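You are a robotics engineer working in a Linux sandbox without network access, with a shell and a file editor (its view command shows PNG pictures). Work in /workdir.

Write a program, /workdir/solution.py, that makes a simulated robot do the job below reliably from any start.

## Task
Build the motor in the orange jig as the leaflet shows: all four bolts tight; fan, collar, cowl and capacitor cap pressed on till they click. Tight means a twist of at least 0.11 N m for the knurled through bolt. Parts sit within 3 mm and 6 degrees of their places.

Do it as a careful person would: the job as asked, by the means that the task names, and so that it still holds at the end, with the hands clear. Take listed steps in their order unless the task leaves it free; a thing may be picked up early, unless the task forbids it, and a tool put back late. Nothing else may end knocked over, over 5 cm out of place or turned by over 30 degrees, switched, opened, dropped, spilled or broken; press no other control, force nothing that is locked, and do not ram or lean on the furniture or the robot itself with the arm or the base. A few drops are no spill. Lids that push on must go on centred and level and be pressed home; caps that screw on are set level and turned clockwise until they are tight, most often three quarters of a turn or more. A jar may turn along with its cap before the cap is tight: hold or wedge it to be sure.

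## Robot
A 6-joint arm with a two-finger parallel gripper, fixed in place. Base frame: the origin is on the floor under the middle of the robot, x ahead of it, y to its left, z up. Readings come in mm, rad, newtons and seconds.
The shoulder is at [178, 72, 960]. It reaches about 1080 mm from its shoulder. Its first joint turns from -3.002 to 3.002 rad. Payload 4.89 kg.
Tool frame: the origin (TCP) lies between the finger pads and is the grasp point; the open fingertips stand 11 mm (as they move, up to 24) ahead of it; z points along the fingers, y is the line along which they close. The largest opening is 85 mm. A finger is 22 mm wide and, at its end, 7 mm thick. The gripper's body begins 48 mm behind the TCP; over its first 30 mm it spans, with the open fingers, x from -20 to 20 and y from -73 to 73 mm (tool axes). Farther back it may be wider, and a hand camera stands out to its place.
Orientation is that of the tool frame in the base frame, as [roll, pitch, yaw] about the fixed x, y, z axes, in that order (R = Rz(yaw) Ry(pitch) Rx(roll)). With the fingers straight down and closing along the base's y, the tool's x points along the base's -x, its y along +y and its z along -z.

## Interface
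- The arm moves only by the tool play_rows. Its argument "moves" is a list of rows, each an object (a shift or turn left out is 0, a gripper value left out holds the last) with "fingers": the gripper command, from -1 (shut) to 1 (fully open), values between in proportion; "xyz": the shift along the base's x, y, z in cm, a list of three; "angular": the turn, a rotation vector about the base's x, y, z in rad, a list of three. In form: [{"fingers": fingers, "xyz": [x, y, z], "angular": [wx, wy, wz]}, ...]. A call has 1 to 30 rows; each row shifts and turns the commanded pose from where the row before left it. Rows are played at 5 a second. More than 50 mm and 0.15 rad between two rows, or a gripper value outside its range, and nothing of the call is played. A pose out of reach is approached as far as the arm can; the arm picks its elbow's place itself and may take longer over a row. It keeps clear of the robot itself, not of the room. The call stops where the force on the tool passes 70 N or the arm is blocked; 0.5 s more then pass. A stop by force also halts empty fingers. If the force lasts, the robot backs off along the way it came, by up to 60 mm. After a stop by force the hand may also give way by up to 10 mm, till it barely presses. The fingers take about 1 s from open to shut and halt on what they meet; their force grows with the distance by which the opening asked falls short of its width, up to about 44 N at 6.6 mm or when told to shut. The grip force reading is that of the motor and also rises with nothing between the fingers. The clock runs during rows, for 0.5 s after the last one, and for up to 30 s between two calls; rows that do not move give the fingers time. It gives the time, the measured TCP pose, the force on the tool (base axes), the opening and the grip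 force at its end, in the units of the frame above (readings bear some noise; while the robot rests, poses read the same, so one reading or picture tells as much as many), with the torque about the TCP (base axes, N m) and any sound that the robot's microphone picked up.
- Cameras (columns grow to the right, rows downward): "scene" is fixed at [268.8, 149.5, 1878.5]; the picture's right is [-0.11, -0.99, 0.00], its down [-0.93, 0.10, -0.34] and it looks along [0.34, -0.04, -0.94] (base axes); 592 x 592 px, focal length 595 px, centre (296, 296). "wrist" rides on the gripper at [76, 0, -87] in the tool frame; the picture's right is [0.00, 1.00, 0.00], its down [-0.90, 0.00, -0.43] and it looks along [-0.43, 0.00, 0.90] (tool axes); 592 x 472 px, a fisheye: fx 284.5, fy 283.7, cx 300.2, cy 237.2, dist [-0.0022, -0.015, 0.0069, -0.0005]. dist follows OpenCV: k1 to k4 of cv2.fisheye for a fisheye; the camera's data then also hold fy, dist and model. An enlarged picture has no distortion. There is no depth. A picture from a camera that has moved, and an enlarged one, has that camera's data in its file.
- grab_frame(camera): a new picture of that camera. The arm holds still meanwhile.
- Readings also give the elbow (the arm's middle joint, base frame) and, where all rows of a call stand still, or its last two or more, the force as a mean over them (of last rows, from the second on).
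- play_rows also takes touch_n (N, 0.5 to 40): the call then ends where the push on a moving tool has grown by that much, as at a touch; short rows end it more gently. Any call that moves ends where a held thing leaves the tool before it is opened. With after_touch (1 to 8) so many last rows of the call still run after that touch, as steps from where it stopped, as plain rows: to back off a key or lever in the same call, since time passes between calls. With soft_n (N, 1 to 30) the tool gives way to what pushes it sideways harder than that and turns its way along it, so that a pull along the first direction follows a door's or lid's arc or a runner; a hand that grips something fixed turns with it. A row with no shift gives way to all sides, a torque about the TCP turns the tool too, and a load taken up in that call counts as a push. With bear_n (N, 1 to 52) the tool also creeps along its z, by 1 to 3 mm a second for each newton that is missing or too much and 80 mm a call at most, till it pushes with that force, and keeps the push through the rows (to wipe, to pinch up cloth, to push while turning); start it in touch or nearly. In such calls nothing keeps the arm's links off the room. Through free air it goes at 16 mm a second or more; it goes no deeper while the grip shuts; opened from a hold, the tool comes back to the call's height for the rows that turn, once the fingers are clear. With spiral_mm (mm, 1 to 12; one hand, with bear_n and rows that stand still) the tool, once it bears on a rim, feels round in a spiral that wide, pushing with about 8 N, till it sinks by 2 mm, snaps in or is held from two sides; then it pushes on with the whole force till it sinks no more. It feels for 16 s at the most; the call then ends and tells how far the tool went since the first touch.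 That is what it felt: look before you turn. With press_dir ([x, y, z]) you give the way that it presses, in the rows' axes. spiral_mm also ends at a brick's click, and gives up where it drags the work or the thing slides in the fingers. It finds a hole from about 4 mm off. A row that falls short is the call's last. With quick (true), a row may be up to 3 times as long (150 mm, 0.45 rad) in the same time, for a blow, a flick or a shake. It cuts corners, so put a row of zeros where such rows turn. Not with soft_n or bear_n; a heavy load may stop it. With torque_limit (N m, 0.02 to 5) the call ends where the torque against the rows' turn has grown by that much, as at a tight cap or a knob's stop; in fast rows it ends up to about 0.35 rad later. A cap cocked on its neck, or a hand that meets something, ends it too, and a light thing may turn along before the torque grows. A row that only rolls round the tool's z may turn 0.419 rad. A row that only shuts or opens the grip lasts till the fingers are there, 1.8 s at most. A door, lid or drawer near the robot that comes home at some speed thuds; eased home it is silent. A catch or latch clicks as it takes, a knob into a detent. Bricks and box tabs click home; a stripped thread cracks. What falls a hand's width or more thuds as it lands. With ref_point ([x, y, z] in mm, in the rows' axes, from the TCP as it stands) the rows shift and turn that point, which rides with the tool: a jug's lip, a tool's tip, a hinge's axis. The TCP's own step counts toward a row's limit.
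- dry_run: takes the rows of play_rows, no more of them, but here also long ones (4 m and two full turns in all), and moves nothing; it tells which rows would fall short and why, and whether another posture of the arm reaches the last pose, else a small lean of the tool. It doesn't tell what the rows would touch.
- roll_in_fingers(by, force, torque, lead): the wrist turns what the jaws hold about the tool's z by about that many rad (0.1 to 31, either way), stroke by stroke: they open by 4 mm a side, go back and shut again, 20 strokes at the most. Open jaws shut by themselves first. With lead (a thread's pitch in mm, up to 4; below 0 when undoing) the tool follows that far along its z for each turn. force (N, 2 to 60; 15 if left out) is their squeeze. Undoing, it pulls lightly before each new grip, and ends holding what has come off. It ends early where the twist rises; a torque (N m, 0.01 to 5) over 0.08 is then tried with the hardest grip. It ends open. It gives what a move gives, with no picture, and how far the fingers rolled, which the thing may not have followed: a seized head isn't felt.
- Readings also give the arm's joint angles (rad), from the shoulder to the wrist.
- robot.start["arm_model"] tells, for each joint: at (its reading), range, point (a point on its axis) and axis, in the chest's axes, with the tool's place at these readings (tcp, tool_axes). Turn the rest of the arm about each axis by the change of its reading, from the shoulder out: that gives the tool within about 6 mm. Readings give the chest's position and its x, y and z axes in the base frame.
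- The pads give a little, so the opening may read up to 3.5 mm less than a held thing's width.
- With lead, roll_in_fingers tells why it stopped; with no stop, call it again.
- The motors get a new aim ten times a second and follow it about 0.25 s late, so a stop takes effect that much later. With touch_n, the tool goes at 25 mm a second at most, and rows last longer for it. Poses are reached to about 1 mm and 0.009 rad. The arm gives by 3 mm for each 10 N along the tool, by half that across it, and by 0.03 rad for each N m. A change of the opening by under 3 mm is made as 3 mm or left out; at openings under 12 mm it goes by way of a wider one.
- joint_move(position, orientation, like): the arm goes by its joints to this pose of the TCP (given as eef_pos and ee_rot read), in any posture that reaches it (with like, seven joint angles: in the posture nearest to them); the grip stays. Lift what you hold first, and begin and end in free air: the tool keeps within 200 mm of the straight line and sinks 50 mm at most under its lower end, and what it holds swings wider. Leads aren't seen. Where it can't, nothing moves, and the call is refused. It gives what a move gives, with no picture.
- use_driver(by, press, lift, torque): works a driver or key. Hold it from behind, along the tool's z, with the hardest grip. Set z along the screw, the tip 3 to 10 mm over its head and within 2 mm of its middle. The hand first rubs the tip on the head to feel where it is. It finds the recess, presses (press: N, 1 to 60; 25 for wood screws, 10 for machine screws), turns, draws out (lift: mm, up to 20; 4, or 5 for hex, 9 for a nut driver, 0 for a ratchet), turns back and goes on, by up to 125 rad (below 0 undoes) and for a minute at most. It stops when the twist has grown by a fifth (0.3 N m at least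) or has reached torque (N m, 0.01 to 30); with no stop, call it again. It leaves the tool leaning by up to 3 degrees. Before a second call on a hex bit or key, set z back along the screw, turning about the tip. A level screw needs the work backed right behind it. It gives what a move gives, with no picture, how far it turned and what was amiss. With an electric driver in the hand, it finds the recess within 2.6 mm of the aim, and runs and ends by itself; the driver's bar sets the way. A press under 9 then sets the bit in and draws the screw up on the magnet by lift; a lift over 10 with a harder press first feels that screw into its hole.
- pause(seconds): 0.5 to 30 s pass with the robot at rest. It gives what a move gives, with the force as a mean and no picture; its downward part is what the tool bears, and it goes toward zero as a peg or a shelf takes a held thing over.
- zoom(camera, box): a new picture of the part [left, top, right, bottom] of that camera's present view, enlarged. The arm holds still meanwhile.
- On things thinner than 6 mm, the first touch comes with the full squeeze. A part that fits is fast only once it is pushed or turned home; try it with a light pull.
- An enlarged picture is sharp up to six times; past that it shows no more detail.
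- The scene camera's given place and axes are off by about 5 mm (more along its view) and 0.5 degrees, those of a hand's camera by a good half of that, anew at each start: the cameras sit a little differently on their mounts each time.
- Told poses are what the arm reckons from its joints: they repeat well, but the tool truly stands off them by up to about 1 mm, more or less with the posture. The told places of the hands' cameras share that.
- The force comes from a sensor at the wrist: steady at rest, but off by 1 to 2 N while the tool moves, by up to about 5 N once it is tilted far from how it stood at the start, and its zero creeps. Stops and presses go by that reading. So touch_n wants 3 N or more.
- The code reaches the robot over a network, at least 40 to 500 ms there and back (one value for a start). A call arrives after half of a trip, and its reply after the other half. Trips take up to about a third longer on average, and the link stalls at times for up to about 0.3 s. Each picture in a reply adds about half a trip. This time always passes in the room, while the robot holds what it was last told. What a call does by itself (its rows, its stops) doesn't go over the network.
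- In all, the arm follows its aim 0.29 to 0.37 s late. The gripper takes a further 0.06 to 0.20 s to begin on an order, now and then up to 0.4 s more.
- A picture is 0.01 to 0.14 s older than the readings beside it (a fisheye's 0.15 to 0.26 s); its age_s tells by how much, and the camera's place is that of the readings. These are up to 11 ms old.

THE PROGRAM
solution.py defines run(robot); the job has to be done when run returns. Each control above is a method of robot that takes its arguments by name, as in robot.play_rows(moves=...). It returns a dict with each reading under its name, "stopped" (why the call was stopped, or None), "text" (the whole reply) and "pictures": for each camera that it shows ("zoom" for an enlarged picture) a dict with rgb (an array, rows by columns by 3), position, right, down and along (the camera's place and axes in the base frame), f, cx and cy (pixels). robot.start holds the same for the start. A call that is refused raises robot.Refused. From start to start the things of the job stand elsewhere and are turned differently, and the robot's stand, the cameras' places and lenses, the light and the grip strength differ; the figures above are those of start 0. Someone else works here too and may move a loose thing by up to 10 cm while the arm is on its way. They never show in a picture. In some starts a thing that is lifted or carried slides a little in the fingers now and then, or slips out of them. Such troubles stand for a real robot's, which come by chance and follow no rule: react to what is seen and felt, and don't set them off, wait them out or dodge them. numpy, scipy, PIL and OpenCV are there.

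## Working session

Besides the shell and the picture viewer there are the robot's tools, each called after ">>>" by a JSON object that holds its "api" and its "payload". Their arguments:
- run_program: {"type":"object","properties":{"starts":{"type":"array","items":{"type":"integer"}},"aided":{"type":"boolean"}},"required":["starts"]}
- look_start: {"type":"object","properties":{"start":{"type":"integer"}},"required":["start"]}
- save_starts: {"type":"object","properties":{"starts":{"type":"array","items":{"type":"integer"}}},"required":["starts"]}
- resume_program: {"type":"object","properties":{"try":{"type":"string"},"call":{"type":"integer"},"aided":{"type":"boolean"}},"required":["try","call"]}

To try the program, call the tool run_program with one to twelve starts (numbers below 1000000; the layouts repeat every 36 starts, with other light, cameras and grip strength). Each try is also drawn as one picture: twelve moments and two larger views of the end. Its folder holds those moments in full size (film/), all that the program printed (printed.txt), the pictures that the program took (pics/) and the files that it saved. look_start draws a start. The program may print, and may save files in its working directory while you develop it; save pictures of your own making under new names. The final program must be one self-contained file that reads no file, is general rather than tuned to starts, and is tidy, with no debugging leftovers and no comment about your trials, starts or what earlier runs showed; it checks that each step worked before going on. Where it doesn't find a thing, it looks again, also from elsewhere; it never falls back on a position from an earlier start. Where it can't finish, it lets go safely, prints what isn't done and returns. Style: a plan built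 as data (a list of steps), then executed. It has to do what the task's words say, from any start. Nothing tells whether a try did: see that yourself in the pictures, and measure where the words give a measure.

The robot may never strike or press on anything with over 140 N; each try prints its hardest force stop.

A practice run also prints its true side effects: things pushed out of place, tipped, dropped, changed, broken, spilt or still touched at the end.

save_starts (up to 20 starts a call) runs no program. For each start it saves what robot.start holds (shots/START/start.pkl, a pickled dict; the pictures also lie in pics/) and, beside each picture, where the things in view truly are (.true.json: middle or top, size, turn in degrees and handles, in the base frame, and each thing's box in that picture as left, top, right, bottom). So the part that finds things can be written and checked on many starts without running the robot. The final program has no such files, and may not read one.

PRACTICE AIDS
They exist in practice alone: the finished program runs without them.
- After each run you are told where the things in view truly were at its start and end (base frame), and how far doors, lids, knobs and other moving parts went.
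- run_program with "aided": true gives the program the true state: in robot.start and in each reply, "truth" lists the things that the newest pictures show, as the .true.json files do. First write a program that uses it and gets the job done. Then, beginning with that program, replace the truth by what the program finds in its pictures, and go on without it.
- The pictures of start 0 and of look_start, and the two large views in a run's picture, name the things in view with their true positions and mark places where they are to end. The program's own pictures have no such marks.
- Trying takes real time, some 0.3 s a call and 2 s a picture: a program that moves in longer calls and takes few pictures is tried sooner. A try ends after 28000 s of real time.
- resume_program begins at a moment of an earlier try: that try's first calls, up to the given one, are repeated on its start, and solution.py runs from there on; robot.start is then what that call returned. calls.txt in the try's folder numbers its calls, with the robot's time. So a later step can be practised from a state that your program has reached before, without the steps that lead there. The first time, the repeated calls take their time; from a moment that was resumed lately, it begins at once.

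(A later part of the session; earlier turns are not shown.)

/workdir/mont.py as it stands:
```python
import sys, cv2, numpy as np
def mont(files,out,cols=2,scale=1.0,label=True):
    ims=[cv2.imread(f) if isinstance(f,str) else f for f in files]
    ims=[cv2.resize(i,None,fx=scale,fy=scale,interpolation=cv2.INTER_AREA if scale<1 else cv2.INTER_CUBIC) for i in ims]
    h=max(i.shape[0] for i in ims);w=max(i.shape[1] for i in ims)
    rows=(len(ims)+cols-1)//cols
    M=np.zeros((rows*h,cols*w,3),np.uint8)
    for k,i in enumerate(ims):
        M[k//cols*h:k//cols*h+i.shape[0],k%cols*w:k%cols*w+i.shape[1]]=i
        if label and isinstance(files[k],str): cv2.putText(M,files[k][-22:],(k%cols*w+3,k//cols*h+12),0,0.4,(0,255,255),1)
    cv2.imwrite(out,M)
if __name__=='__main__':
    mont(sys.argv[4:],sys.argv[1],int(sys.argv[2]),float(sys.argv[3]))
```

View /tmp/a.png

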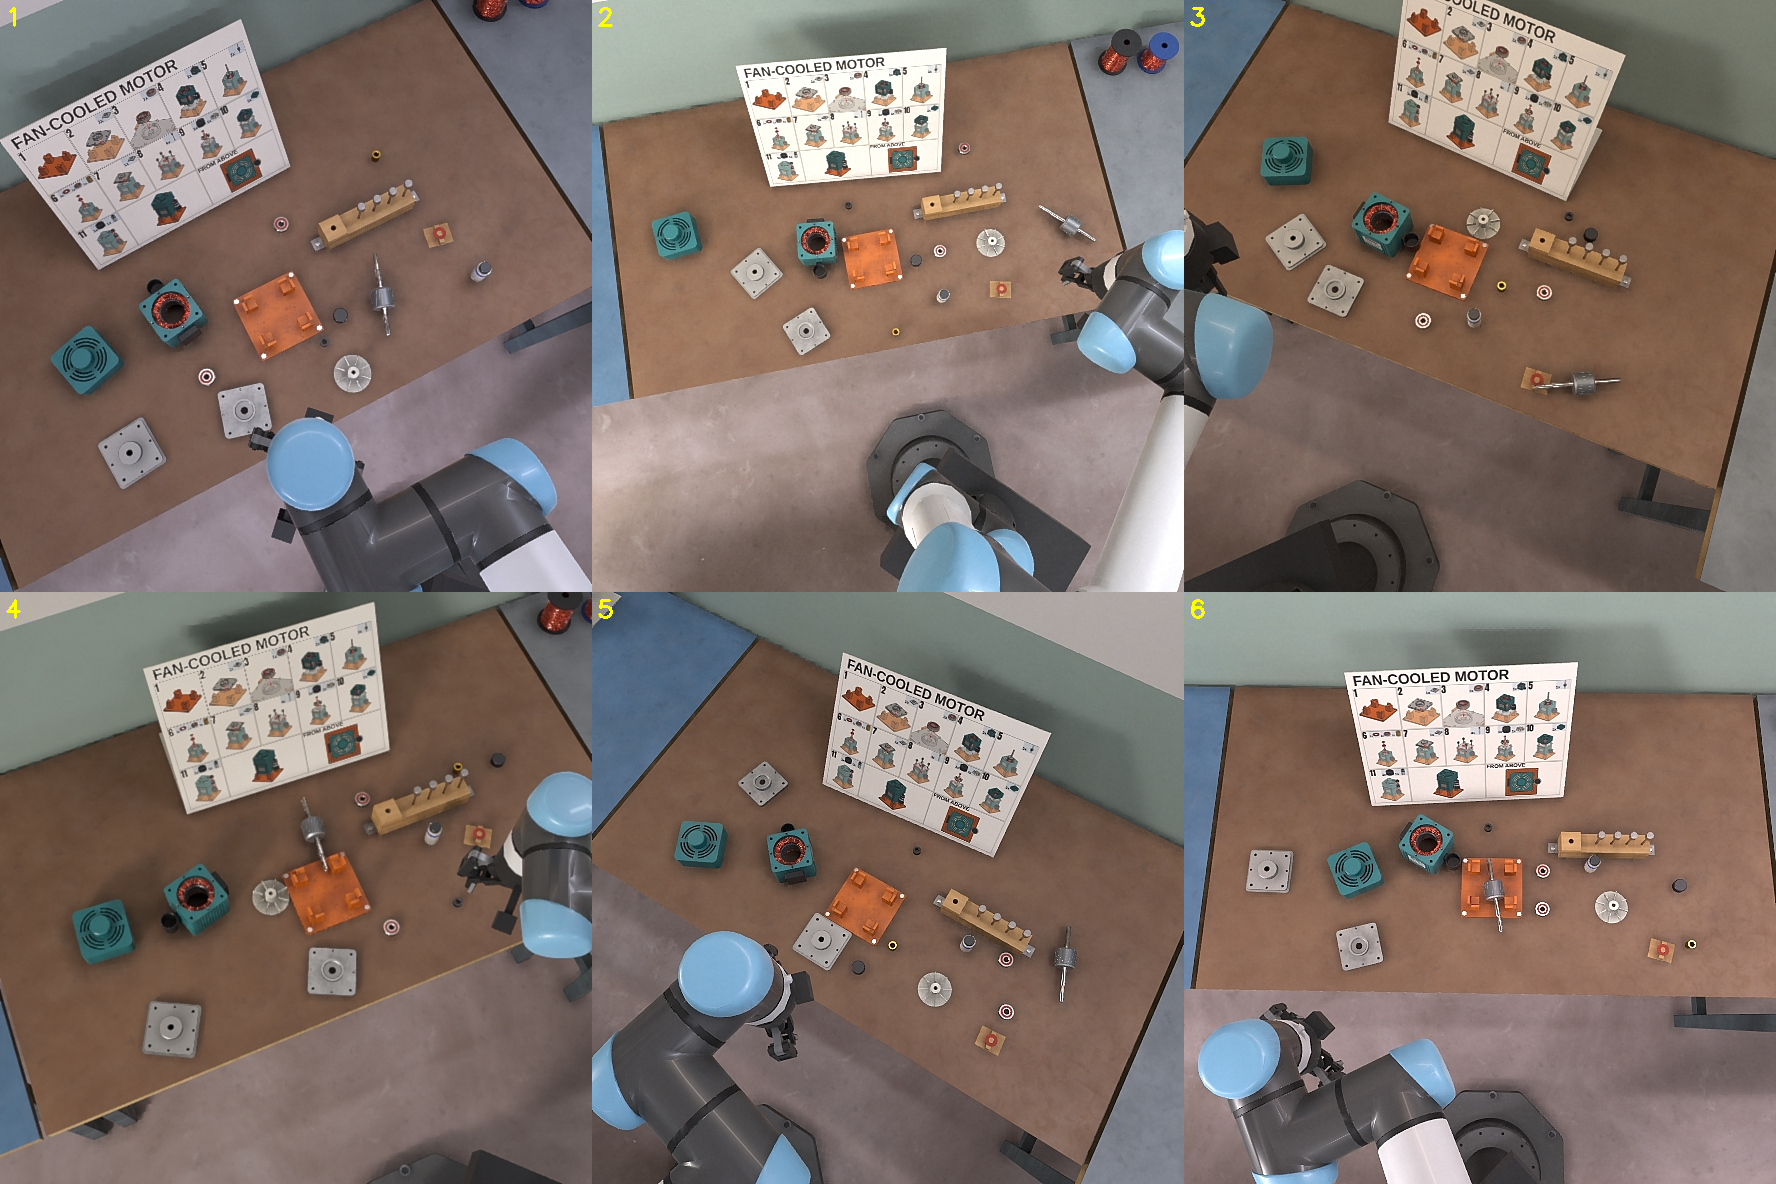

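View /tmp/b.png

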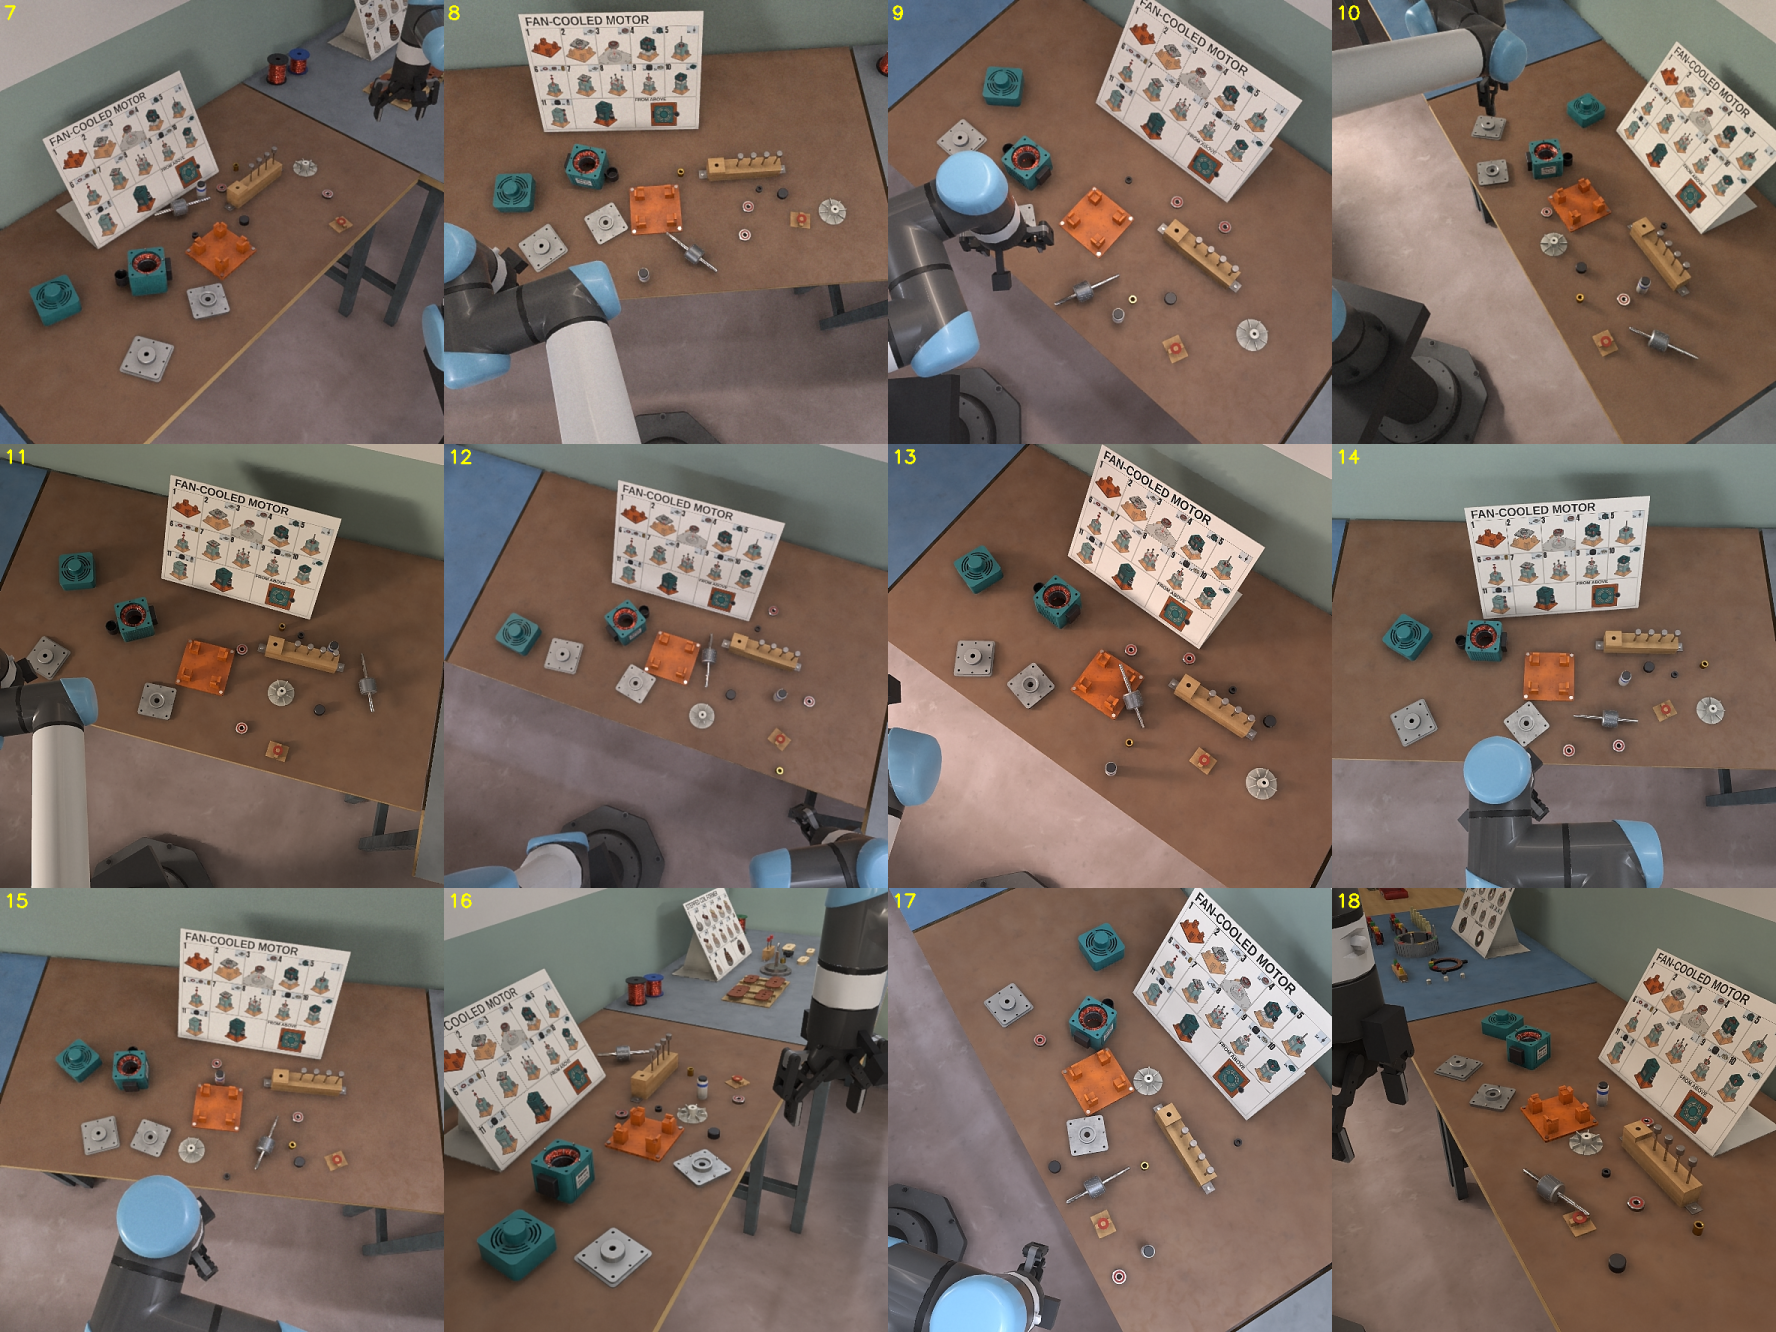

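```bash
cd /workdir; python3 - <<'E'
import pickle,json,cv2,numpy as np
for s in list(range(20))+[36,37]:
    T={}
    th=json.load(open(f'shots/{s}/pics/000_scene.true.json'))['things']
    th2=json.load(open(f'shots/{s}/pics/000_wrist.true.json'))['things']
    for t in th2:
        if not any(t['centre']==u['centre'] for u in th): th.append(t)
    bolts=[t for t in th if 'bolt' in t['name']]
    b=np.array([t['centre'][:2] for t in bolts])
    d=b[0]-b[-1]; ang=np.arctan2(d[1],d[0])-np.pi/2
    R=np.array([[np.cos(ang),np.sin(ang)],[-np.sin(ang),np.cos(ang)]])
    o=b[0]
    print(s,'ang %.0f'%np.degrees(ang),'b0',o,len(bolts),'robot',np.round(R@(-o)), 'z',bolts[0]['foot_top_z'])
    print('    ',' '.join('%s(%d,%d,%d|%d%s r%d)'%(t['name'].split()[-1][:4] if 'shield' not in t['name'] else t['name'][:4],*(R@(np.array(t['centre'][:2])-o)),t['centre'][2],(t['yaw']-np.degrees(ang)+180)%360-180,'' if t['tilt']==0 else ' T%d'%t['tilt'],np.hypot(*t['centre'][:2])) for t in th if 'bolt' not in t['name']))
E
```

```text
0 ang 0 b0 [ 710. -146.] 4 robot [-710.  146.] z [744.0, 837.0]
     fron(-155,385,749|-123 r604) bear(72,253,744|163 r789) stat(32,368,777|80 r774) roto(171,-126,760|-8 T90 r922) slee(72,-80,749|-174 r814) bear(-111,136,744|15 r599) wash(-189,-154,755|-75 r601) rear(-154,646,750|-27 r747) capa(-75,-199,767|-75 r722) fan(-154,-26,751|92 r581) coll(-8,141,744|35 r702) cowl(2,647,769|-25 r870)
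1 ang 45 b0 [711. 434.] 4 robot [-810.  196.] z [744.0, 837.0]
     fron(-217,346,749|-105 r610) bear(-132,381,744|4 r701) stat(3,383,777|10 r834) roto(-144,28,760|70 T90 r686) slee(106,-100,749|16 r962) bear(66,130,744|-9 r878) wash(-90,-128,755|-101 r788) rear(-192,555,750|-84 r714) capa(-192,-154,767|-107 r709) fan(-248,143,751|-90 r563) coll(-173,161,744|-55 r637) cowl(-10,557,769|-164 r877)
2 ang 45 b0 [640. 434.] 4 robot [-758.  151.] z [744.0, 837.0]
     fron(-228,400,749|-68 r585) bear(-102,52,744|-122 r663) stat(-45,336,777|173 r736) roto(-96,-258,760|134 T90 r778) slee(-272,196,749|44 r488) bear(141,-62,744|-115 r925) wash(-221,-69,755|-103 r580) rear(-67,493,750|30 r770) capa(-212,71,767|35 r551) fan(-105,-71,751|-31 r690) coll(53,247,744|-131 r817) cowl(54,661,769|5 r959)
3 ang 45 b0 [747. 399.] 4 robot [-810.  246.] z [744.0, 837.0]
     fron(-227,393,749|88 r600) bear(-220,210,744|167 r590) stat(-78,344,777|-97 r738) roto(-228,-98,760|-154 T90 r676) slee(-102,96,749|-62 r723) bear(-82,15,744|49 r763) wash(-248,-28,755|-85 r624) rear(-162,516,750|150 r701) capa(-184,120,767|-27 r638) fan(13,180,751|-105 r826) coll(91,23,744|80 r928) cowl(-12,608,769|24 r876)
4 ang 45 b0 [711. 434.] 4 robot [-810.  196.] z [744.0, 837.0]
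     fron(-232,266,749|-25 r581) bear(61,74,744|175 r879) stat(-28,452,777|106 r822) roto(21,191,760|-97 T90 r831) slee(50,-125,749|57 r917) bear(-198,133,744|107 r614) wash(-94,-98,755|-124 r773) rear(-221,563,750|-118 r693) capa(-63,-12,767|138 r774) fan(-58,313,751|-172 r760) coll(-200,0,744|-59 r640) cowl(-12,616,769|86 r901)
5 ang 45 b0 [747. 470.] 4 robot [-861.  196.] z [744.0, 837.0]
     fron(37,567,749|165 r972) bear(-42,-91,744|-14 r867) stat(-74,408,777|43 r814) roto(7,-195,760|-71 T90 r952) slee(-136,120,749|88 r727) bear(-135,-139,744|58 r799) wash(-200,-137,755|-86 r739) rear(-201,252,750|89 r661) capa(-57,-8,767|102 r828) fan(-168,4,751|119 r718) coll(73,183,744|-78 r934) cowl(-157,590,769|-154 r806)
6 ang 45 b0 [711. 434.] 4 robot [-810.  196.] z [744.0, 837.0]
     fron(-219,486,749|-165 r658) bear(-135,109,744|-146 r680) stat(-12,342,777|-120 r810) roto(-109,210,766|-80 T90 r700) slee(-205,-193,749|53 r719) bear(-52,107,744|-45 r762) wash(-217,-135,755|-105 r678) rear(-60,689,750|179 r897) capa(-41,5,767|-29 r791) fan(-127,-36,751|-16 r720) coll(43,224,744|3 r853) cowl(-60,502,769|-66 r809)
7 ang 45 b0 [676. 470.] 4 robot [-810.  146.] z [744.0, 837.0]
     fron(-173,348,749|-33 r668) bear(-166,-130,744|40 r701) stat(-17,406,777|51 r834) roto(79,180,760|153 T88 r890) slee(89,-41,749|123 r919) bear(63,46,744|55 r879) wash(-257,-63,755|-102 r591) rear(-179,544,750|-64 r746) capa(81,108,767|84 r892) fan(-53,-180,751|-40 r824) coll(-5,222,744|-152 r808) cowl(78,590,769|163 r993)
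8 ang 45 b0 [782. 434.] 4 robot [-860.  246.] z [744.0, 837.0]
     fron(-119,342,749|-63 r746) bear(-100,-21,744|154 r805) stat(24,370,777|-107 r892) roto(-211,136,760|137 T90 r657) slee(4,143,749|96 r870) bear(-175,-2,744|-115 r728) wash(-144,-149,755|-101 r816) rear(-170,501,750|124 r735) capa(-263,254,767|-133 r596) fan(-127,-235,751|-87 r876) coll(-53,-56,744|2 r861) cowl(-24,572,769|87 r896)
9 ang -45 b0 [ 399. -747.] 4 robot [-810.  246.] z [744.0, 837.0]
     fron(-216,353,749|52 r603) bear(96,-21,744|86 r945) stat(-95,441,777|92 r741) roto(-226,122,760|66 T90 r596) slee(-177,31,749|125 r668) bear(72,102,744|-146 r894) wash(-197,-106,755|-116 r706) rear(-150,613,750|-91 r754) capa(-227,32,767|77 r620) fan(-63,-214,751|-37 r877) coll(41,227,744|110 r851) cowl(26,635,769|-53 r922)
10 ang 45 b0 [641. 434.] 4 robot [-760.  146.] z [744.0, 837.0]
     fron(-248,434,749|71 r586) bear(-179,236,744|-27 r587) stat(-91,377,777|-19 r707) roto(-125,-202,760|35 T90 r723) slee(-230,-19,749|79 r555) bear(-140,-72,744|53 r657) wash(-234,-136,755|-95 r597) rear(-183,605,750|-129 r737) capa(-86,-70,767|46 r707) fan(-210,143,751|105 r550) coll(71,48,744|-7 r837) cowl(111,510,769|-173 r944)
11 ang 45 b0 [711. 363.] 4 robot [-758.  252.] z [744.0, 837.0]
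     fron(-207,311,749|92 r553) bear(-17,135,744|-97 r749) stat(-23,435,777|119 r756) roto(-29,-196,760|110 T90 r854) slee(68,47,749|-58 r850) bear(-222,85,744|-103 r560) wash(-256,-13,755|-94 r567) rear(-167,625,750|163 r698) capa(36,-92,767|-160 r864) fan(-106,9,751|119 r694) coll(60,-6,744|171 r858) cowl(85,623,769|-159 r921)
12 ang 45 b0 [747. 399.] 4 robot [-810.  246.] z [744.0, 837.0]
     fron(-195,287,749|-12 r615) bear(-87,-178,744|-25 r837) stat(-36,364,777|-32 r783) roto(-68,116,760|-78 T90 r752) slee(-293,-146,749|-95 r648) bear(140,-16,744|-131 r986) wash(-212,-127,755|-113 r704) rear(-185,509,750|-173 r678) capa(-102,-94,767|133 r785) fan(-219,86,751|37 r611) coll(72,12,744|-48 r913) cowl(-171,648,769|81 r754)
13 ang 45 b0 [676. 540.] 4 robot [-860.   96.] z [744.0, 837.0]
     fron(-198,362,749|-14 r712) bear(12,218,744|48 r880) stat(4,441,777|85 r931) roto(-88,149,767|154 T73 r773) slee(-179,93,749|-86 r680) bear(74,89,744|110 r934) wash(-115,-65,755|-94 r761) rear(-222,518,750|-56 r764) capa(-251,93,767|15 r608) fan(-83,-197,751|96 r830) coll(66,-36,744|117 r935) cowl(-32,659,769|71 r1000)
14 ang 45 b0 [747. 540.] 4 robot [-910.  146.] z [744.0, 837.0]
     fron(-215,269,749|40 r705) bear(-278,162,744|-176 r631) stat(-9,393,777|89 r934) roto(-200,74,760|176 T90 r713) slee(-50,-182,749|-131 r919) bear(-264,42,744|-173 r653) wash(-173,-75,755|-64 r769) rear(-217,548,750|-60 r800) capa(-98,24,767|25 r820) fan(-169,-190,751|88 r813) coll(-78,-106,744|28 r869) cowl(2,588,769|150 r1014)
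15 ang 45 b0 [782. 505.] 4 robot [-910.  196.] z [744.0, 837.0]
     fron(-197,382,749|166 r736) bear(43,234,744|12 r953) stat(-7,465,777|9 r942) roto(-179,76,760|72 T90 r740) slee(-179,9,749|4 r753) bear(-96,-2,744|-14 r837) wash(-205,-106,755|-63 r766) rear(-202,519,750|-159 r778) capa(-10,218,767|155 r899) fan(-217,270,751|-115 r697) coll(-277,171,744|-180 r632) cowl(4,622,769|55 r1008)
16 ang 45 b0 [817. 470.] 4 robot [-910.  245.] z [744.0, 837.0]
     fron(-239,262,749|-120 r670) bear(-2,160,744|-154 r911) stat(-21,403,777|-91 r902) roto(123,-91,760|-57 T90 r1086) slee(-67,-85,749|95 r905) bear(-222,-12,744|-163 r734) wash(-191,-95,755|-119 r795) rear(-193,531,750|-105 r771) capa(-135,4,767|42 r811) fan(-145,89,751|96 r780) coll(-67,103,744|-149 r854) cowl(-49,586,769|-11 r925)
17 ang 45 b0 [817. 470.] 4 robot [-910.  245.] z [744.0, 837.0]
     fron(-175,111,749|-20 r746) bear(-160,375,744|-71 r760) stat(-23,342,777|28 r892) roto(-207,0,760|90 T90 r743) slee(-99,-13,749|163 r850) bear(-263,-185,744|-32 r777) wash(-239,-77,755|-95 r743) rear(-184,501,750|9 r769) capa(-186,-171,767|90 r834) fan(12,156,751|-35 r926) coll(113,-70,744|53 r1070) cowl(93,524,769|-179 r1041)
18 ang 45 b0 [817. 399.] 4 robot [-860.  296.] z [744.0, 837.0]
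     fron(-192,345,749|-134 r669) bear(-85,-71,744|-176 r856) stat(-33,473,777|28 r845) roto(-205,7,760|20 T90 r714) slee(-28,-165,749|-173 r950) bear(67,108,744|8 r945) wash(-194,-60,755|-93 r754) rear(-221,505,750|-142 r672) capa(20,214,767|-174 r884) fan(-81,111,751|-38 r800) coll(-91,18,744|1 r816) cowl(-43,642,769|-57 r886)
19 ang 0 b0 [ 760. -396.] 4 robot [-760.  396.] z [744.0, 837.0]
     fron(-161,348,749|7 r600) bear(-104,-126,744|107 r838) stat(20,300,777|132 r785) roto(-126,114,760|-94 T90 r693) slee(-67,142,749|59 r738) bear(-74,-9,744|-127 r796) wash(-254,-98,755|-66 r707) rear(-159,507,750|-150 r611) capa(-137,-55,767|15 r769) fan(-212,203,751|-79 r580) coll(-129,29,744|83 r729) cowl(91,549,769|-85 r864)
36 ang 0 b0 [ 710. -146.] 4 robot [-710.  146.] z [744.0, 837.0]
     fron(-155,385,749|-123 r604) bear(72,253,744|163 r789) stat(32,368,777|80 r774) roto(171,-126,760|-8 T90 r922) slee(72,-80,749|-174 r814) bear(-111,136,744|15 r599) wash(-189,-154,755|-75 r601) rear(-154,646,750|-27 r747) capa(-75,-199,767|-75 r722) fan(-154,-26,751|92 r581) coll(-8,141,744|35 r702) cowl(2,647,769|-25 r870)
37 ang 45 b0 [711. 434.] 4 robot [-810.  196.] z [744.0, 837.0]
     fron(-217,346,749|-105 r610) bear(-132,381,744|4 r701) stat(3,383,777|10 r834) roto(-144,28,760|70 T90 r686) slee(106,-100,749|16 r962) bear(66,130,744|-9 r878) wash(-90,-128,755|-101 r788) rear(-192,555,750|-84 r714) capa(-192,-154,767|-107 r709) fan(-248,143,751|-90 r563) coll(-173,161,744|-55 r637) cowl(-10,557,769|-164 r877)
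```

```bash
cd /workdir; pip list 2>/dev/null | head -40; which gcc g++ cc
cat > lib0.py <<'E'
import numpy as np, time, pickle
from scipy.spatial.transform import Rotation as Rot
def down(yaw,tilt=0.0):
    """tool pointing down; camera looks toward heading yaw"""
    return Rot.from_euler('z',yaw).as_matrix()@Rot.from_euler('y',tilt).as_matrix()@np.diag([-1.,1,-1])
class Arm:
    def __init__(s,robot):
        s.r=robot; s.take(robot.start); s.log=[]
    def take(s,r):
        if 'eef_pos' in r:
            s.last=r; s.p=np.array(r['eef_pos'],float); s.R=Rot.from_euler('xyz',r['ee_rot']).as_matrix()
        return r
    def rows(s,p,R=None,step=45,astep=0.14,fingers=None):
        d=np.array(p,float)-s.p
        w=np.zeros(3) if R is None else Rot.from_matrix(R@s.R.T).as_rotvec()
        n=int(max(1,np.ceil(np.linalg.norm(d)/step),np.ceil(np.linalg.norm(w)/astep)))
        row={'xyz':list(d/n/10),'angular':list(w/n)}
        if fingers is not None: row['fingers']=fingers
        return [row]*n
    def go(s,p,R=None,step=45,astep=0.14,fingers=None,**kw):
        rows=s.rows(p,R,step,astep,fingers)
        for i in range(0,len(rows),30):
            r=s.take(s.r.play_rows(moves=rows[i:i+30],**kw))
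            if r['stopped']: break
        return r
    def play(s,rows,**kw): return s.take(s.r.play_rows(moves=rows,**kw))
    def err(s,p,R): return np.round(s.p-p,2),np.round(Rot.from_matrix(s.R@R.T).as_rotvec(),4)
E
cat > solution.py <<'E'
import sys,os; sys.path.insert(0,'/workdir')
from lib0 import *
def run(robot):
    print(os.getcwd())
    a=Arm(robot)
    t0=time.time()
    p=np.array([620,70,1000.]);R=down(0)
    r=a.go(p,R); print(r['text']); print(r.keys(), r['pictures'].keys(), time.time()-t0)
    print(a.err(p,R))
    r=a.take(robot.pause(seconds=0.5)); print(a.err(p,R), time.time()-t0)
    r=a.go(p,R); print(a.err(p,R), time.time()-t0)
    r=robot.grab_frame(camera='wrist'); print(r['text'],r.keys(), time.time()-t0)
    for d in ([0.3,0,0],[0.3,0,0],[0,0.2,0],[0,0.2,0],[0,0,-0.5],[-1,0,0],[0,0,-100],[0,0,0]):
        p0=a.p.copy(); a.go(a.p+d); print(d,a.p-p0,a.last['ee_rot'],a.last['clock'], time.time()-t0)
    r=robot.grab_frame(camera='wrist')
    r=robot.zoom(camera='wrist',box=[150,100,450,400]); print(r['text'],{k:v for k,v in r['pictures']['zoom'].items() if k!='rgb'},r['pictures']['zoom']['rgb'].shape, time.time()-t0)
    r=robot.zoom(camera='wrist',box=[250,200,350,300]); print(r['text'],{k:v for k,v in r['pictures']['zoom'].items() if k!='rgb'},r['pictures']['zoom']['rgb'].shape, time.time()-t0)
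    r=robot.zoom(camera='wrist',box=[50,50,250,150]); print(r['text'],{k:v for k,v in r['pictures']['zoom'].items() if k!='rgb'},r['pictures']['zoom']['rgb'].shape, time.time()-t0)
    for f in (0.5,0,-0.5,-0.8,-1):
        r=a.play([{'fingers':f}]); print(f,r['width'],r['grasp_force'],r['clock'])
        robot.grab_frame(camera='wrist')
    print(robot.dry_run(moves=[{'xyz':[50,0,0]},{'xyz':[20,0,0]}]))
E
```

```text
which: no gcc in (/usr/local/sbin:/usr/local/bin:/usr/sbin:/usr/bin:/sbin:/bin)
which: no g++ in (/usr/local/sbin:/usr/local/bin:/usr/sbin:/usr/bin:/sbin:/bin)
which: no cc in (/usr/local/sbin:/usr/local/bin:/usr/sbin:/usr/bin:/sbin:/bin)
```

>>> {"api": "run_program", "payload": {"starts": [0]}}

```text
start 0: the program ran to its end; ended at 21 s after 27 calls; force stops 0; side effects: none; picture: runs/004_start0/film.png
truly, at the start (base frame, mm): front end shield middle [555.0, 239.0, 749.0], turned -123.0 degrees; ball bearing middle [782.0, 107.0, 744.0], turned 163.0 degrees; teal motor stator middle [742.0, 222.0, 777.0], turned 80.0 degrees; motor rotor middle [881.0, -272.0, 760.0], turned -8.0 degrees; brass spacer sleeve middle [782.0, -226.0, 749.0], turned -174.0 degrees; ball bearing middle [599.0, -10.0, 744.0], turned 15.0 degrees; red fibre washer middle [521.0, -300.0, 755.0], turned -75.0 degrees; rear end shield middle [556.0, 500.0, 750.0], turned -27.0 degrees; white run capacitor middle [635.0, -345.0, 767.0], turned -75.0 degrees; knurled through bolt middle [710.0, -146.0, 790.0], turned -90.0 degrees; knurled through bolt middle [710.0, -178.0, 790.0], turned -90.0 degrees; knurled through bolt middle [710.0, -210.0, 790.0], turned -90.0 degrees; knurled through bolt middle [710.0, -242.0, 790.0], turned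 -90.0 degrees; white cooling fan middle [556.0, -172.0, 751.0], turned 92.0 degrees; black fan collar middle [702.0, -5.0, 744.0], turned 35.0 degrees; teal fan cowl middle [712.0, 501.0, 769.0], turned -25.0 degrees
truly, at the end (base frame, mm): front end shield middle [555.0, 239.0, 749.0], turned -123.0 degrees; ball bearing middle [782.0, 107.0, 744.0], turned 163.0 degrees; teal motor stator middle [742.0, 222.0, 777.0], turned 80.0 degrees; motor rotor middle [881.0, -272.0, 760.0], turned -8.0 degrees; brass spacer sleeve middle [782.0, -226.0, 749.0], turned -174.0 degrees; ball bearing middle [599.0, -10.0, 744.0], turned 15.0 degrees; red fibre washer middle [521.0, -300.0, 755.0], turned -75.0 degrees; rear end shield middle [556.0, 500.0, 750.0], turned -27.0 degrees; white run capacitor middle [635.0, -345.0, 767.0], turned -75.0 degrees; knurled through bolt middle [710.0, -146.0, 790.0], turned -90.0 degrees; knurled through bolt middle [710.0, -178.0, 790.0], turned -90.0 degrees; knurled through bolt middle [710.0, -210.0, 790.0], turned -90.0 degrees; knurled through bolt middle [710.0, -242.0, 790.0], turned -90.0 degrees; white cooling fan middle [556.0, -172.0, 751.0], turned 92.0 degrees; black fan collar middle [702.0, -5.0, 744.0], turned 35.0 degrees; teal fan cowl middle [712.0, 501.0, 769.0], turned -25.0 degrees
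_pos', 'ee_rot', 'wrist_force', 'wrist_torque', 'width', 'grasp_force', 'joint angles', 'elbow', "joints allow a turn about the tool's z of", 'chest position', 'chest axes', 'pictures']) dict_keys([]) 1.5990076065063477
(array([ 0. , -0.6,  0.3]), array([-0.0006,  0.    , -0.0006]))
(array([ 0. , -0.6,  0.3]), array([-0.0006,  0.    , -0.0006])) 2.084035634994507
(array([0.1, 0.4, 0.3]), array([-0.0006,  0.    , -0.0006])) 2.8368260860443115
taken dict_keys(['stopped', 'text', 'taken', 'pictures']) 3.953287124633789
[0.3, 0, 0] [ 0.   0.  -0.1] [-3.141, 0.0, 3.141] 7.2 4.440518617630005
[0.3, 0, 0] [ 1.1 -0.1  0.1] [-3.141, 0.0, 3.141] 8.1 4.828801155090332
[0, 0.2, 0] [0. 0. 0.] [-3.141, 0.0, 3.141] 8.9 5.234193563461304
[0, 0.2, 0] [0. 0. 0.] [-3.141, 0.0, 3.141] 9.8 5.631250619888306
[0, 0, -0.5] [ 0.2  0.9 -0.9] [-3.141, 0.0, 3.141] 10.7 6.017488241195679
[-1, 0, 0] [-1.2  0.2  0. ] [-3.141, 0.0, 3.141] 11.5 6.423372745513916
[0, 0, -100] [ -0.5  -0.6 -99.8] [-3.141, 0.0, 3.141] 12.8 7.109097003936768
[0, 0, 0] [0.2 0.1 0.3] [-3.141, 0.0, 3.141] 13.6 7.499424934387207
1.54 times; it has an f, cx and cy of its own {'position': array([544.1,  69.8, 987.8]), 'right': array([ 3.0e-04,  1.0e+00, -2.1e-03]), 'down': array([9.028e-01, 6.000e-04, 4.301e-01]), 'along': array([ 0.4301, -0.002 , -0.9028]), 'f': 439.1, 'cx': 296.3, 'cy': 264.4, 'age_s': 0.197} (592, 592, 3) 8.810012817382812
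5.76 times; it has an f, cx and cy of its own {'position': array([544.1,  69.8, 987.8]), 'right': array([ 3.0e-04,  1.0e+00, -2.1e-03]), 'down': array([9.028e-01, 6.000e-04, 4.301e-01]), 'along': array([ 0.4301, -0.002 , -0.9028]), 'f': 1640.1, 'cx': 297.0, 'cy': 218.5, 'age_s': 0.187} (592, 592, 3) 9.334885358810425
1.44 times; it has an f, cx and cy of its own {'position': array([544.1,  69.8, 987.8]), 'right': array([ 3.0e-04,  1.0e+00, -2.1e-03]), 'down': array([9.028e-01, 6.000e-04, 4.301e-01]), 'along': array([ 0.4301, -0.0021, -0.9028]), 'f': 409.1, 'cx': 667.3, 'cy': 612.0, 'age_s': 0.177} (592, 592, 3) 9.879108667373657
0.5 64.4 0.0 15.2
0 42.4 0.0 16.6
-0.5 21.1 0.0 17.9
-0.8 8.4 0.1 19.3
-1 0.0 35.5 20.5
{'stopped': None, 'text': 'would fall short: row 1, 2 (row 1: joint 3 at its end (1 is at the shoulder); short by 156.0 mm and 0.0 rad; no clear posture reaches the last pose from here)', 'would fall short': 'row 1, 2 (row 1: joint 3 at its end (1 is at the shoulder); short by 156.0 mm and 0.0 rad; no clear posture reaches the last pose from here)', 'pictures': {}}
```

View /tmp/a.png

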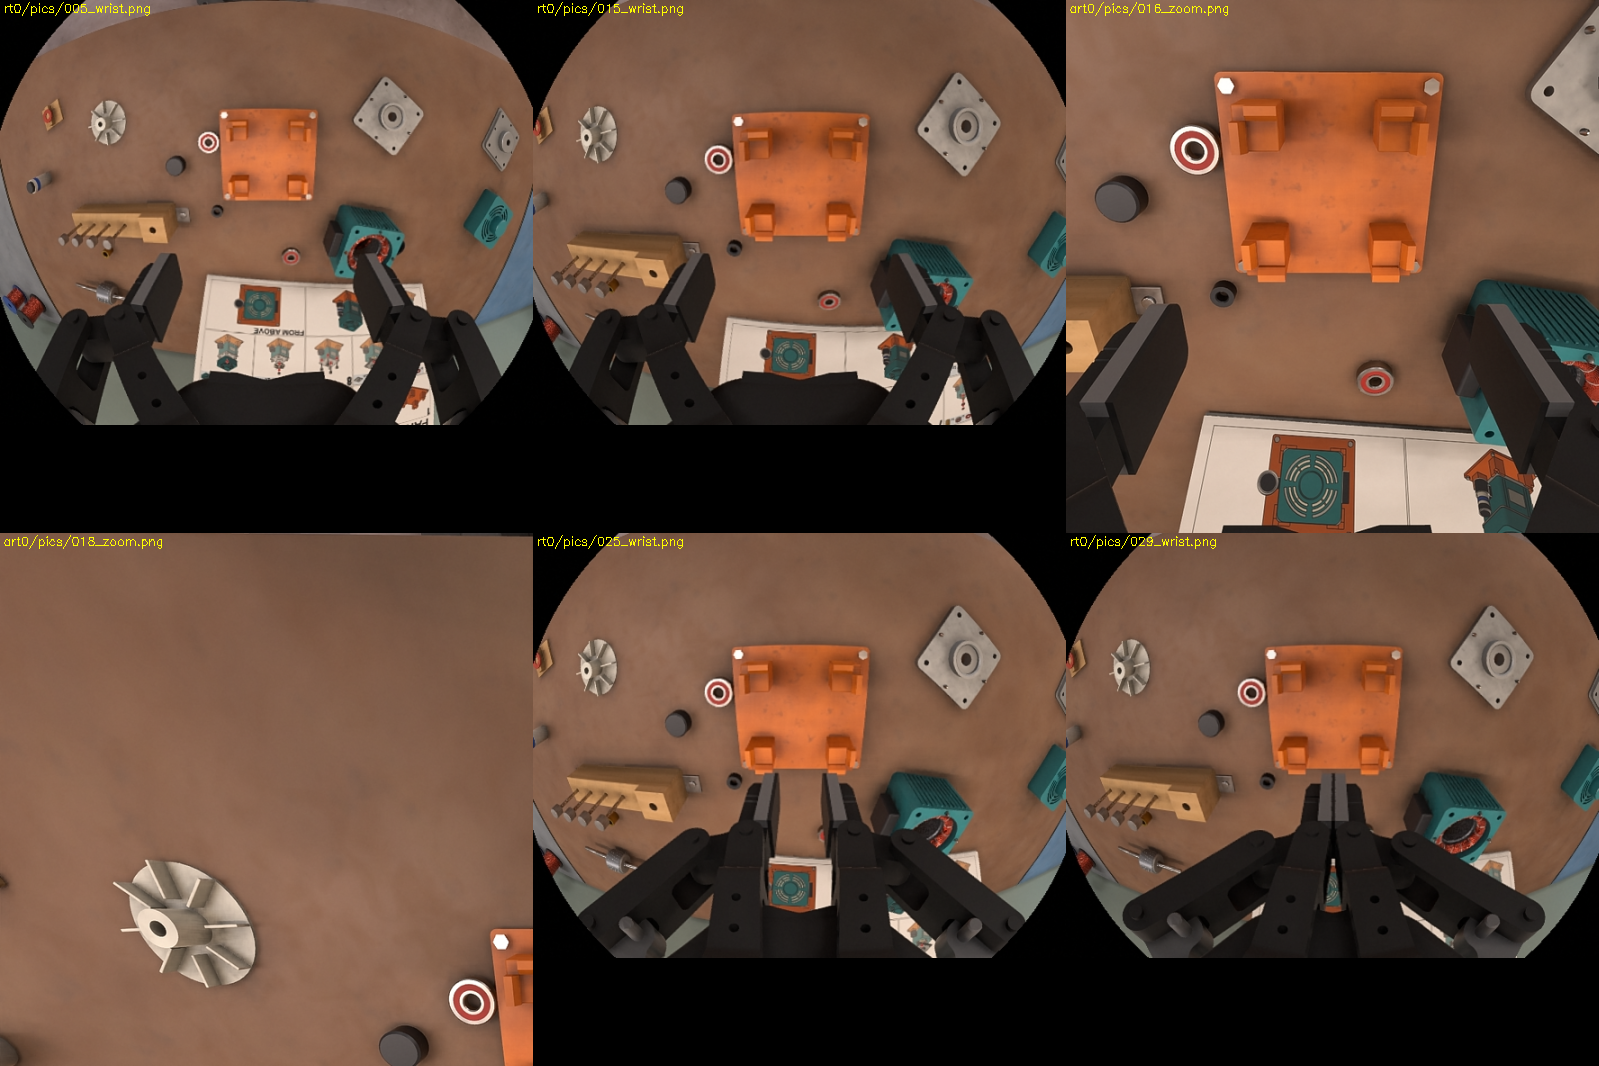

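```bash
cd /workdir; cat >> lib0.py <<'E'
import cv2
CAM_T=np.array([76,0,-87.]); CAM_R=np.array([[0,1,0],[-0.9029,0,-0.43],[-0.43,0,0.9029]]).T
def box_for(a,P,rad):
    c=a.p+a.R@CAM_T; Rc=a.R@CAM_R
    v=Rc.T@(np.array(P)-c); d=np.linalg.norm(v); r=np.hypot(v[0],v[1]); th=np.arctan2(r,v[2])
    u=np.array([300.2,237.2])+284*th*v[:2]/max(r,1e-9); h=max(284*rad/d,24)
    return [int(max(u[0]-h,0)),int(max(u[1]-h,0)),int(min(u[0]+h,592)),int(min(u[1]+h,472))]
def shot(a,P,rad,tag):
    r=a.r.zoom(camera='wrist',box=box_for(a,P,rad))
    z=dict(r['pictures']['zoom']); z['p']=a.p.copy(); z['R']=a.R.copy(); z['tag']=tag; z['q']=a.last['joint angles']; z['P']=P
    a.log.append(z); return z
def view_pose(P,yaw,dist,ang,tilt=0):
    R=down(yaw,-tilt)
    h=np.array([np.cos(yaw),np.sin(yaw),0])
    c=np.array(P)-dist*(np.sin(ang)*h-np.cos(ang)*np.array([0,0,1]))
    return c-R@CAM_T,R
E
cat > solution.py <<'E'
import sys,os; sys.path.insert(0,'/workdir')
from lib0 import *
def run(robot):
    a=Arm(robot)
    things={'jig':([622,70,760],100,250),'front':([555,239,752],66,190),'bear':([599,-10,749],22,160),'stator':([742,222,800],80,200),'rear':([556,500,755],72,190),
     'cowl':([712,501,785],75,190),'fan':([556,-172,755],42,160),'washer':([521,-300,756],35,150),'capa':([635,-345,775],36,175),'cap':([632,-62,750],22,160),'collar':([702,-5,748],20,170),
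     'sleeve':([782,-226,752],22,220),'rotor':([881,-272,760],90,220),'rackhole':([710,-85,780],35,185),'bolts':([710,-194,815],70,165)}
    for n,(P,rad,dist) in things.items():
        for yaw in (-2.2,-0.75,0.75,2.2) if n not in('stator','rotor','cowl') else (-1.4,-0.5,0.5,1.4):
            p,R=view_pose(P,yaw,dist,0.25)
            if abs(yaw)>1.3 and yaw<0:
                a.go([a.p[0],a.p[1],930]); a.go([p[0],p[1],930],down(0))
            a.go(p,R,step=40)
            a.take(robot.pause(seconds=0.5))
            shot(a,P,rad,n)
    pickle.dump(a.log,open('/workdir/geo0.pkl','wb'))
E
```

```text
(no output)
```

>>> {"api": "run_program", "payload": {"starts": [0]}}

```text
start 0: the program ran to its end; ended at 317 s after 210 calls; force stops 0; side effects: none; picture: runs/005_start0/film.png
truly, at the start (base frame, mm): front end shield middle [555.0, 239.0, 749.0], turned -123.0 degrees; ball bearing middle [782.0, 107.0, 744.0], turned 163.0 degrees; teal motor stator middle [742.0, 222.0, 777.0], turned 80.0 degrees; motor rotor middle [881.0, -272.0, 760.0], turned -8.0 degrees; brass spacer sleeve middle [782.0, -226.0, 749.0], turned -174.0 degrees; ball bearing middle [599.0, -10.0, 744.0], turned 15.0 degrees; red fibre washer middle [521.0, -300.0, 755.0], turned -75.0 degrees; rear end shield middle [556.0, 500.0, 750.0], turned -27.0 degrees; white run capacitor middle [635.0, -345.0, 767.0], turned -75.0 degrees; knurled through bolt middle [710.0, -146.0, 790.0], turned -90.0 degrees; knurled through bolt middle [710.0, -178.0, 790.0], turned -90.0 degrees; knurled through bolt middle [710.0, -210.0, 790.0], turned -90.0 degrees; knurled through bolt middle [710.0, -242.0, 790.0], turned -90.0 degrees; white cooling fan middle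 [556.0, -172.0, 751.0], turned 92.0 degrees; black fan collar middle [702.0, -5.0, 744.0], turned 35.0 degrees; teal fan cowl middle [712.0, 501.0, 769.0], turned -25.0 degrees
truly, at the end (base frame, mm): front end shield middle [555.0, 239.0, 749.0], turned -123.0 degrees; ball bearing middle [782.0, 107.0, 744.0], turned 163.0 degrees; teal motor stator middle [742.0, 222.0, 777.0], turned 80.0 degrees; motor rotor middle [881.0, -272.0, 760.0], turned -8.0 degrees; brass spacer sleeve middle [782.0, -226.0, 749.0], turned -174.0 degrees; ball bearing middle [599.0, -10.0, 744.0], turned 15.0 degrees; red fibre washer middle [521.0, -300.0, 755.0], turned -75.0 degrees; rear end shield middle [556.0, 500.0, 750.0], turned -27.0 degrees; white run capacitor middle [635.0, -345.0, 767.0], turned -75.0 degrees; knurled through bolt middle [710.0, -146.0, 790.0], turned -90.0 degrees; knurled through bolt middle [710.0, -178.0, 790.0], turned -90.0 degrees; knurled through bolt middle [710.0, -210.0, 790.0], turned -90.0 degrees; knurled through bolt middle [710.0, -242.0, 790.0], turned -90.0 degrees; white cooling fan middle [556.0, -172.0, 751.0], turned 92.0 degrees; black fan collar middle [702.0, -5.0, 744.0], turned 35.0 degrees; teal fan cowl middle [712.0, 501.0, 769.0], turned -25.0 degrees
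```

```bash
cd /workdir; python3 - <<'E'
import pickle,cv2,numpy as np
from mont import mont
L=pickle.load(open('geo0.pkl','rb'))
print(len(L),[ (i,z['tag']) for i,z in enumerate(L) if i%4==0])
g=lambda i:L[i]['rgb'][:,:,::-1].copy()
mont([g(i) for i in (0,4,8,13,16,20)],'/tmp/a.png',3,1.0)
mont([g(i) for i in (24,28,32,36,40,44,49,52,57)],'/tmp/b.png',3,0.9)
E
```

```text
60 [(0, 'jig'), (4, 'front'), (8, 'bear'), (12, 'stator'), (16, 'rear'), (20, 'cowl'), (24, 'fan'), (28, 'washer'), (32, 'capa'), (36, 'cap'), (40, 'collar'), (44, 'sleeve'), (48, 'rotor'), (52, 'rackhole'), (56, 'bolts')]
```

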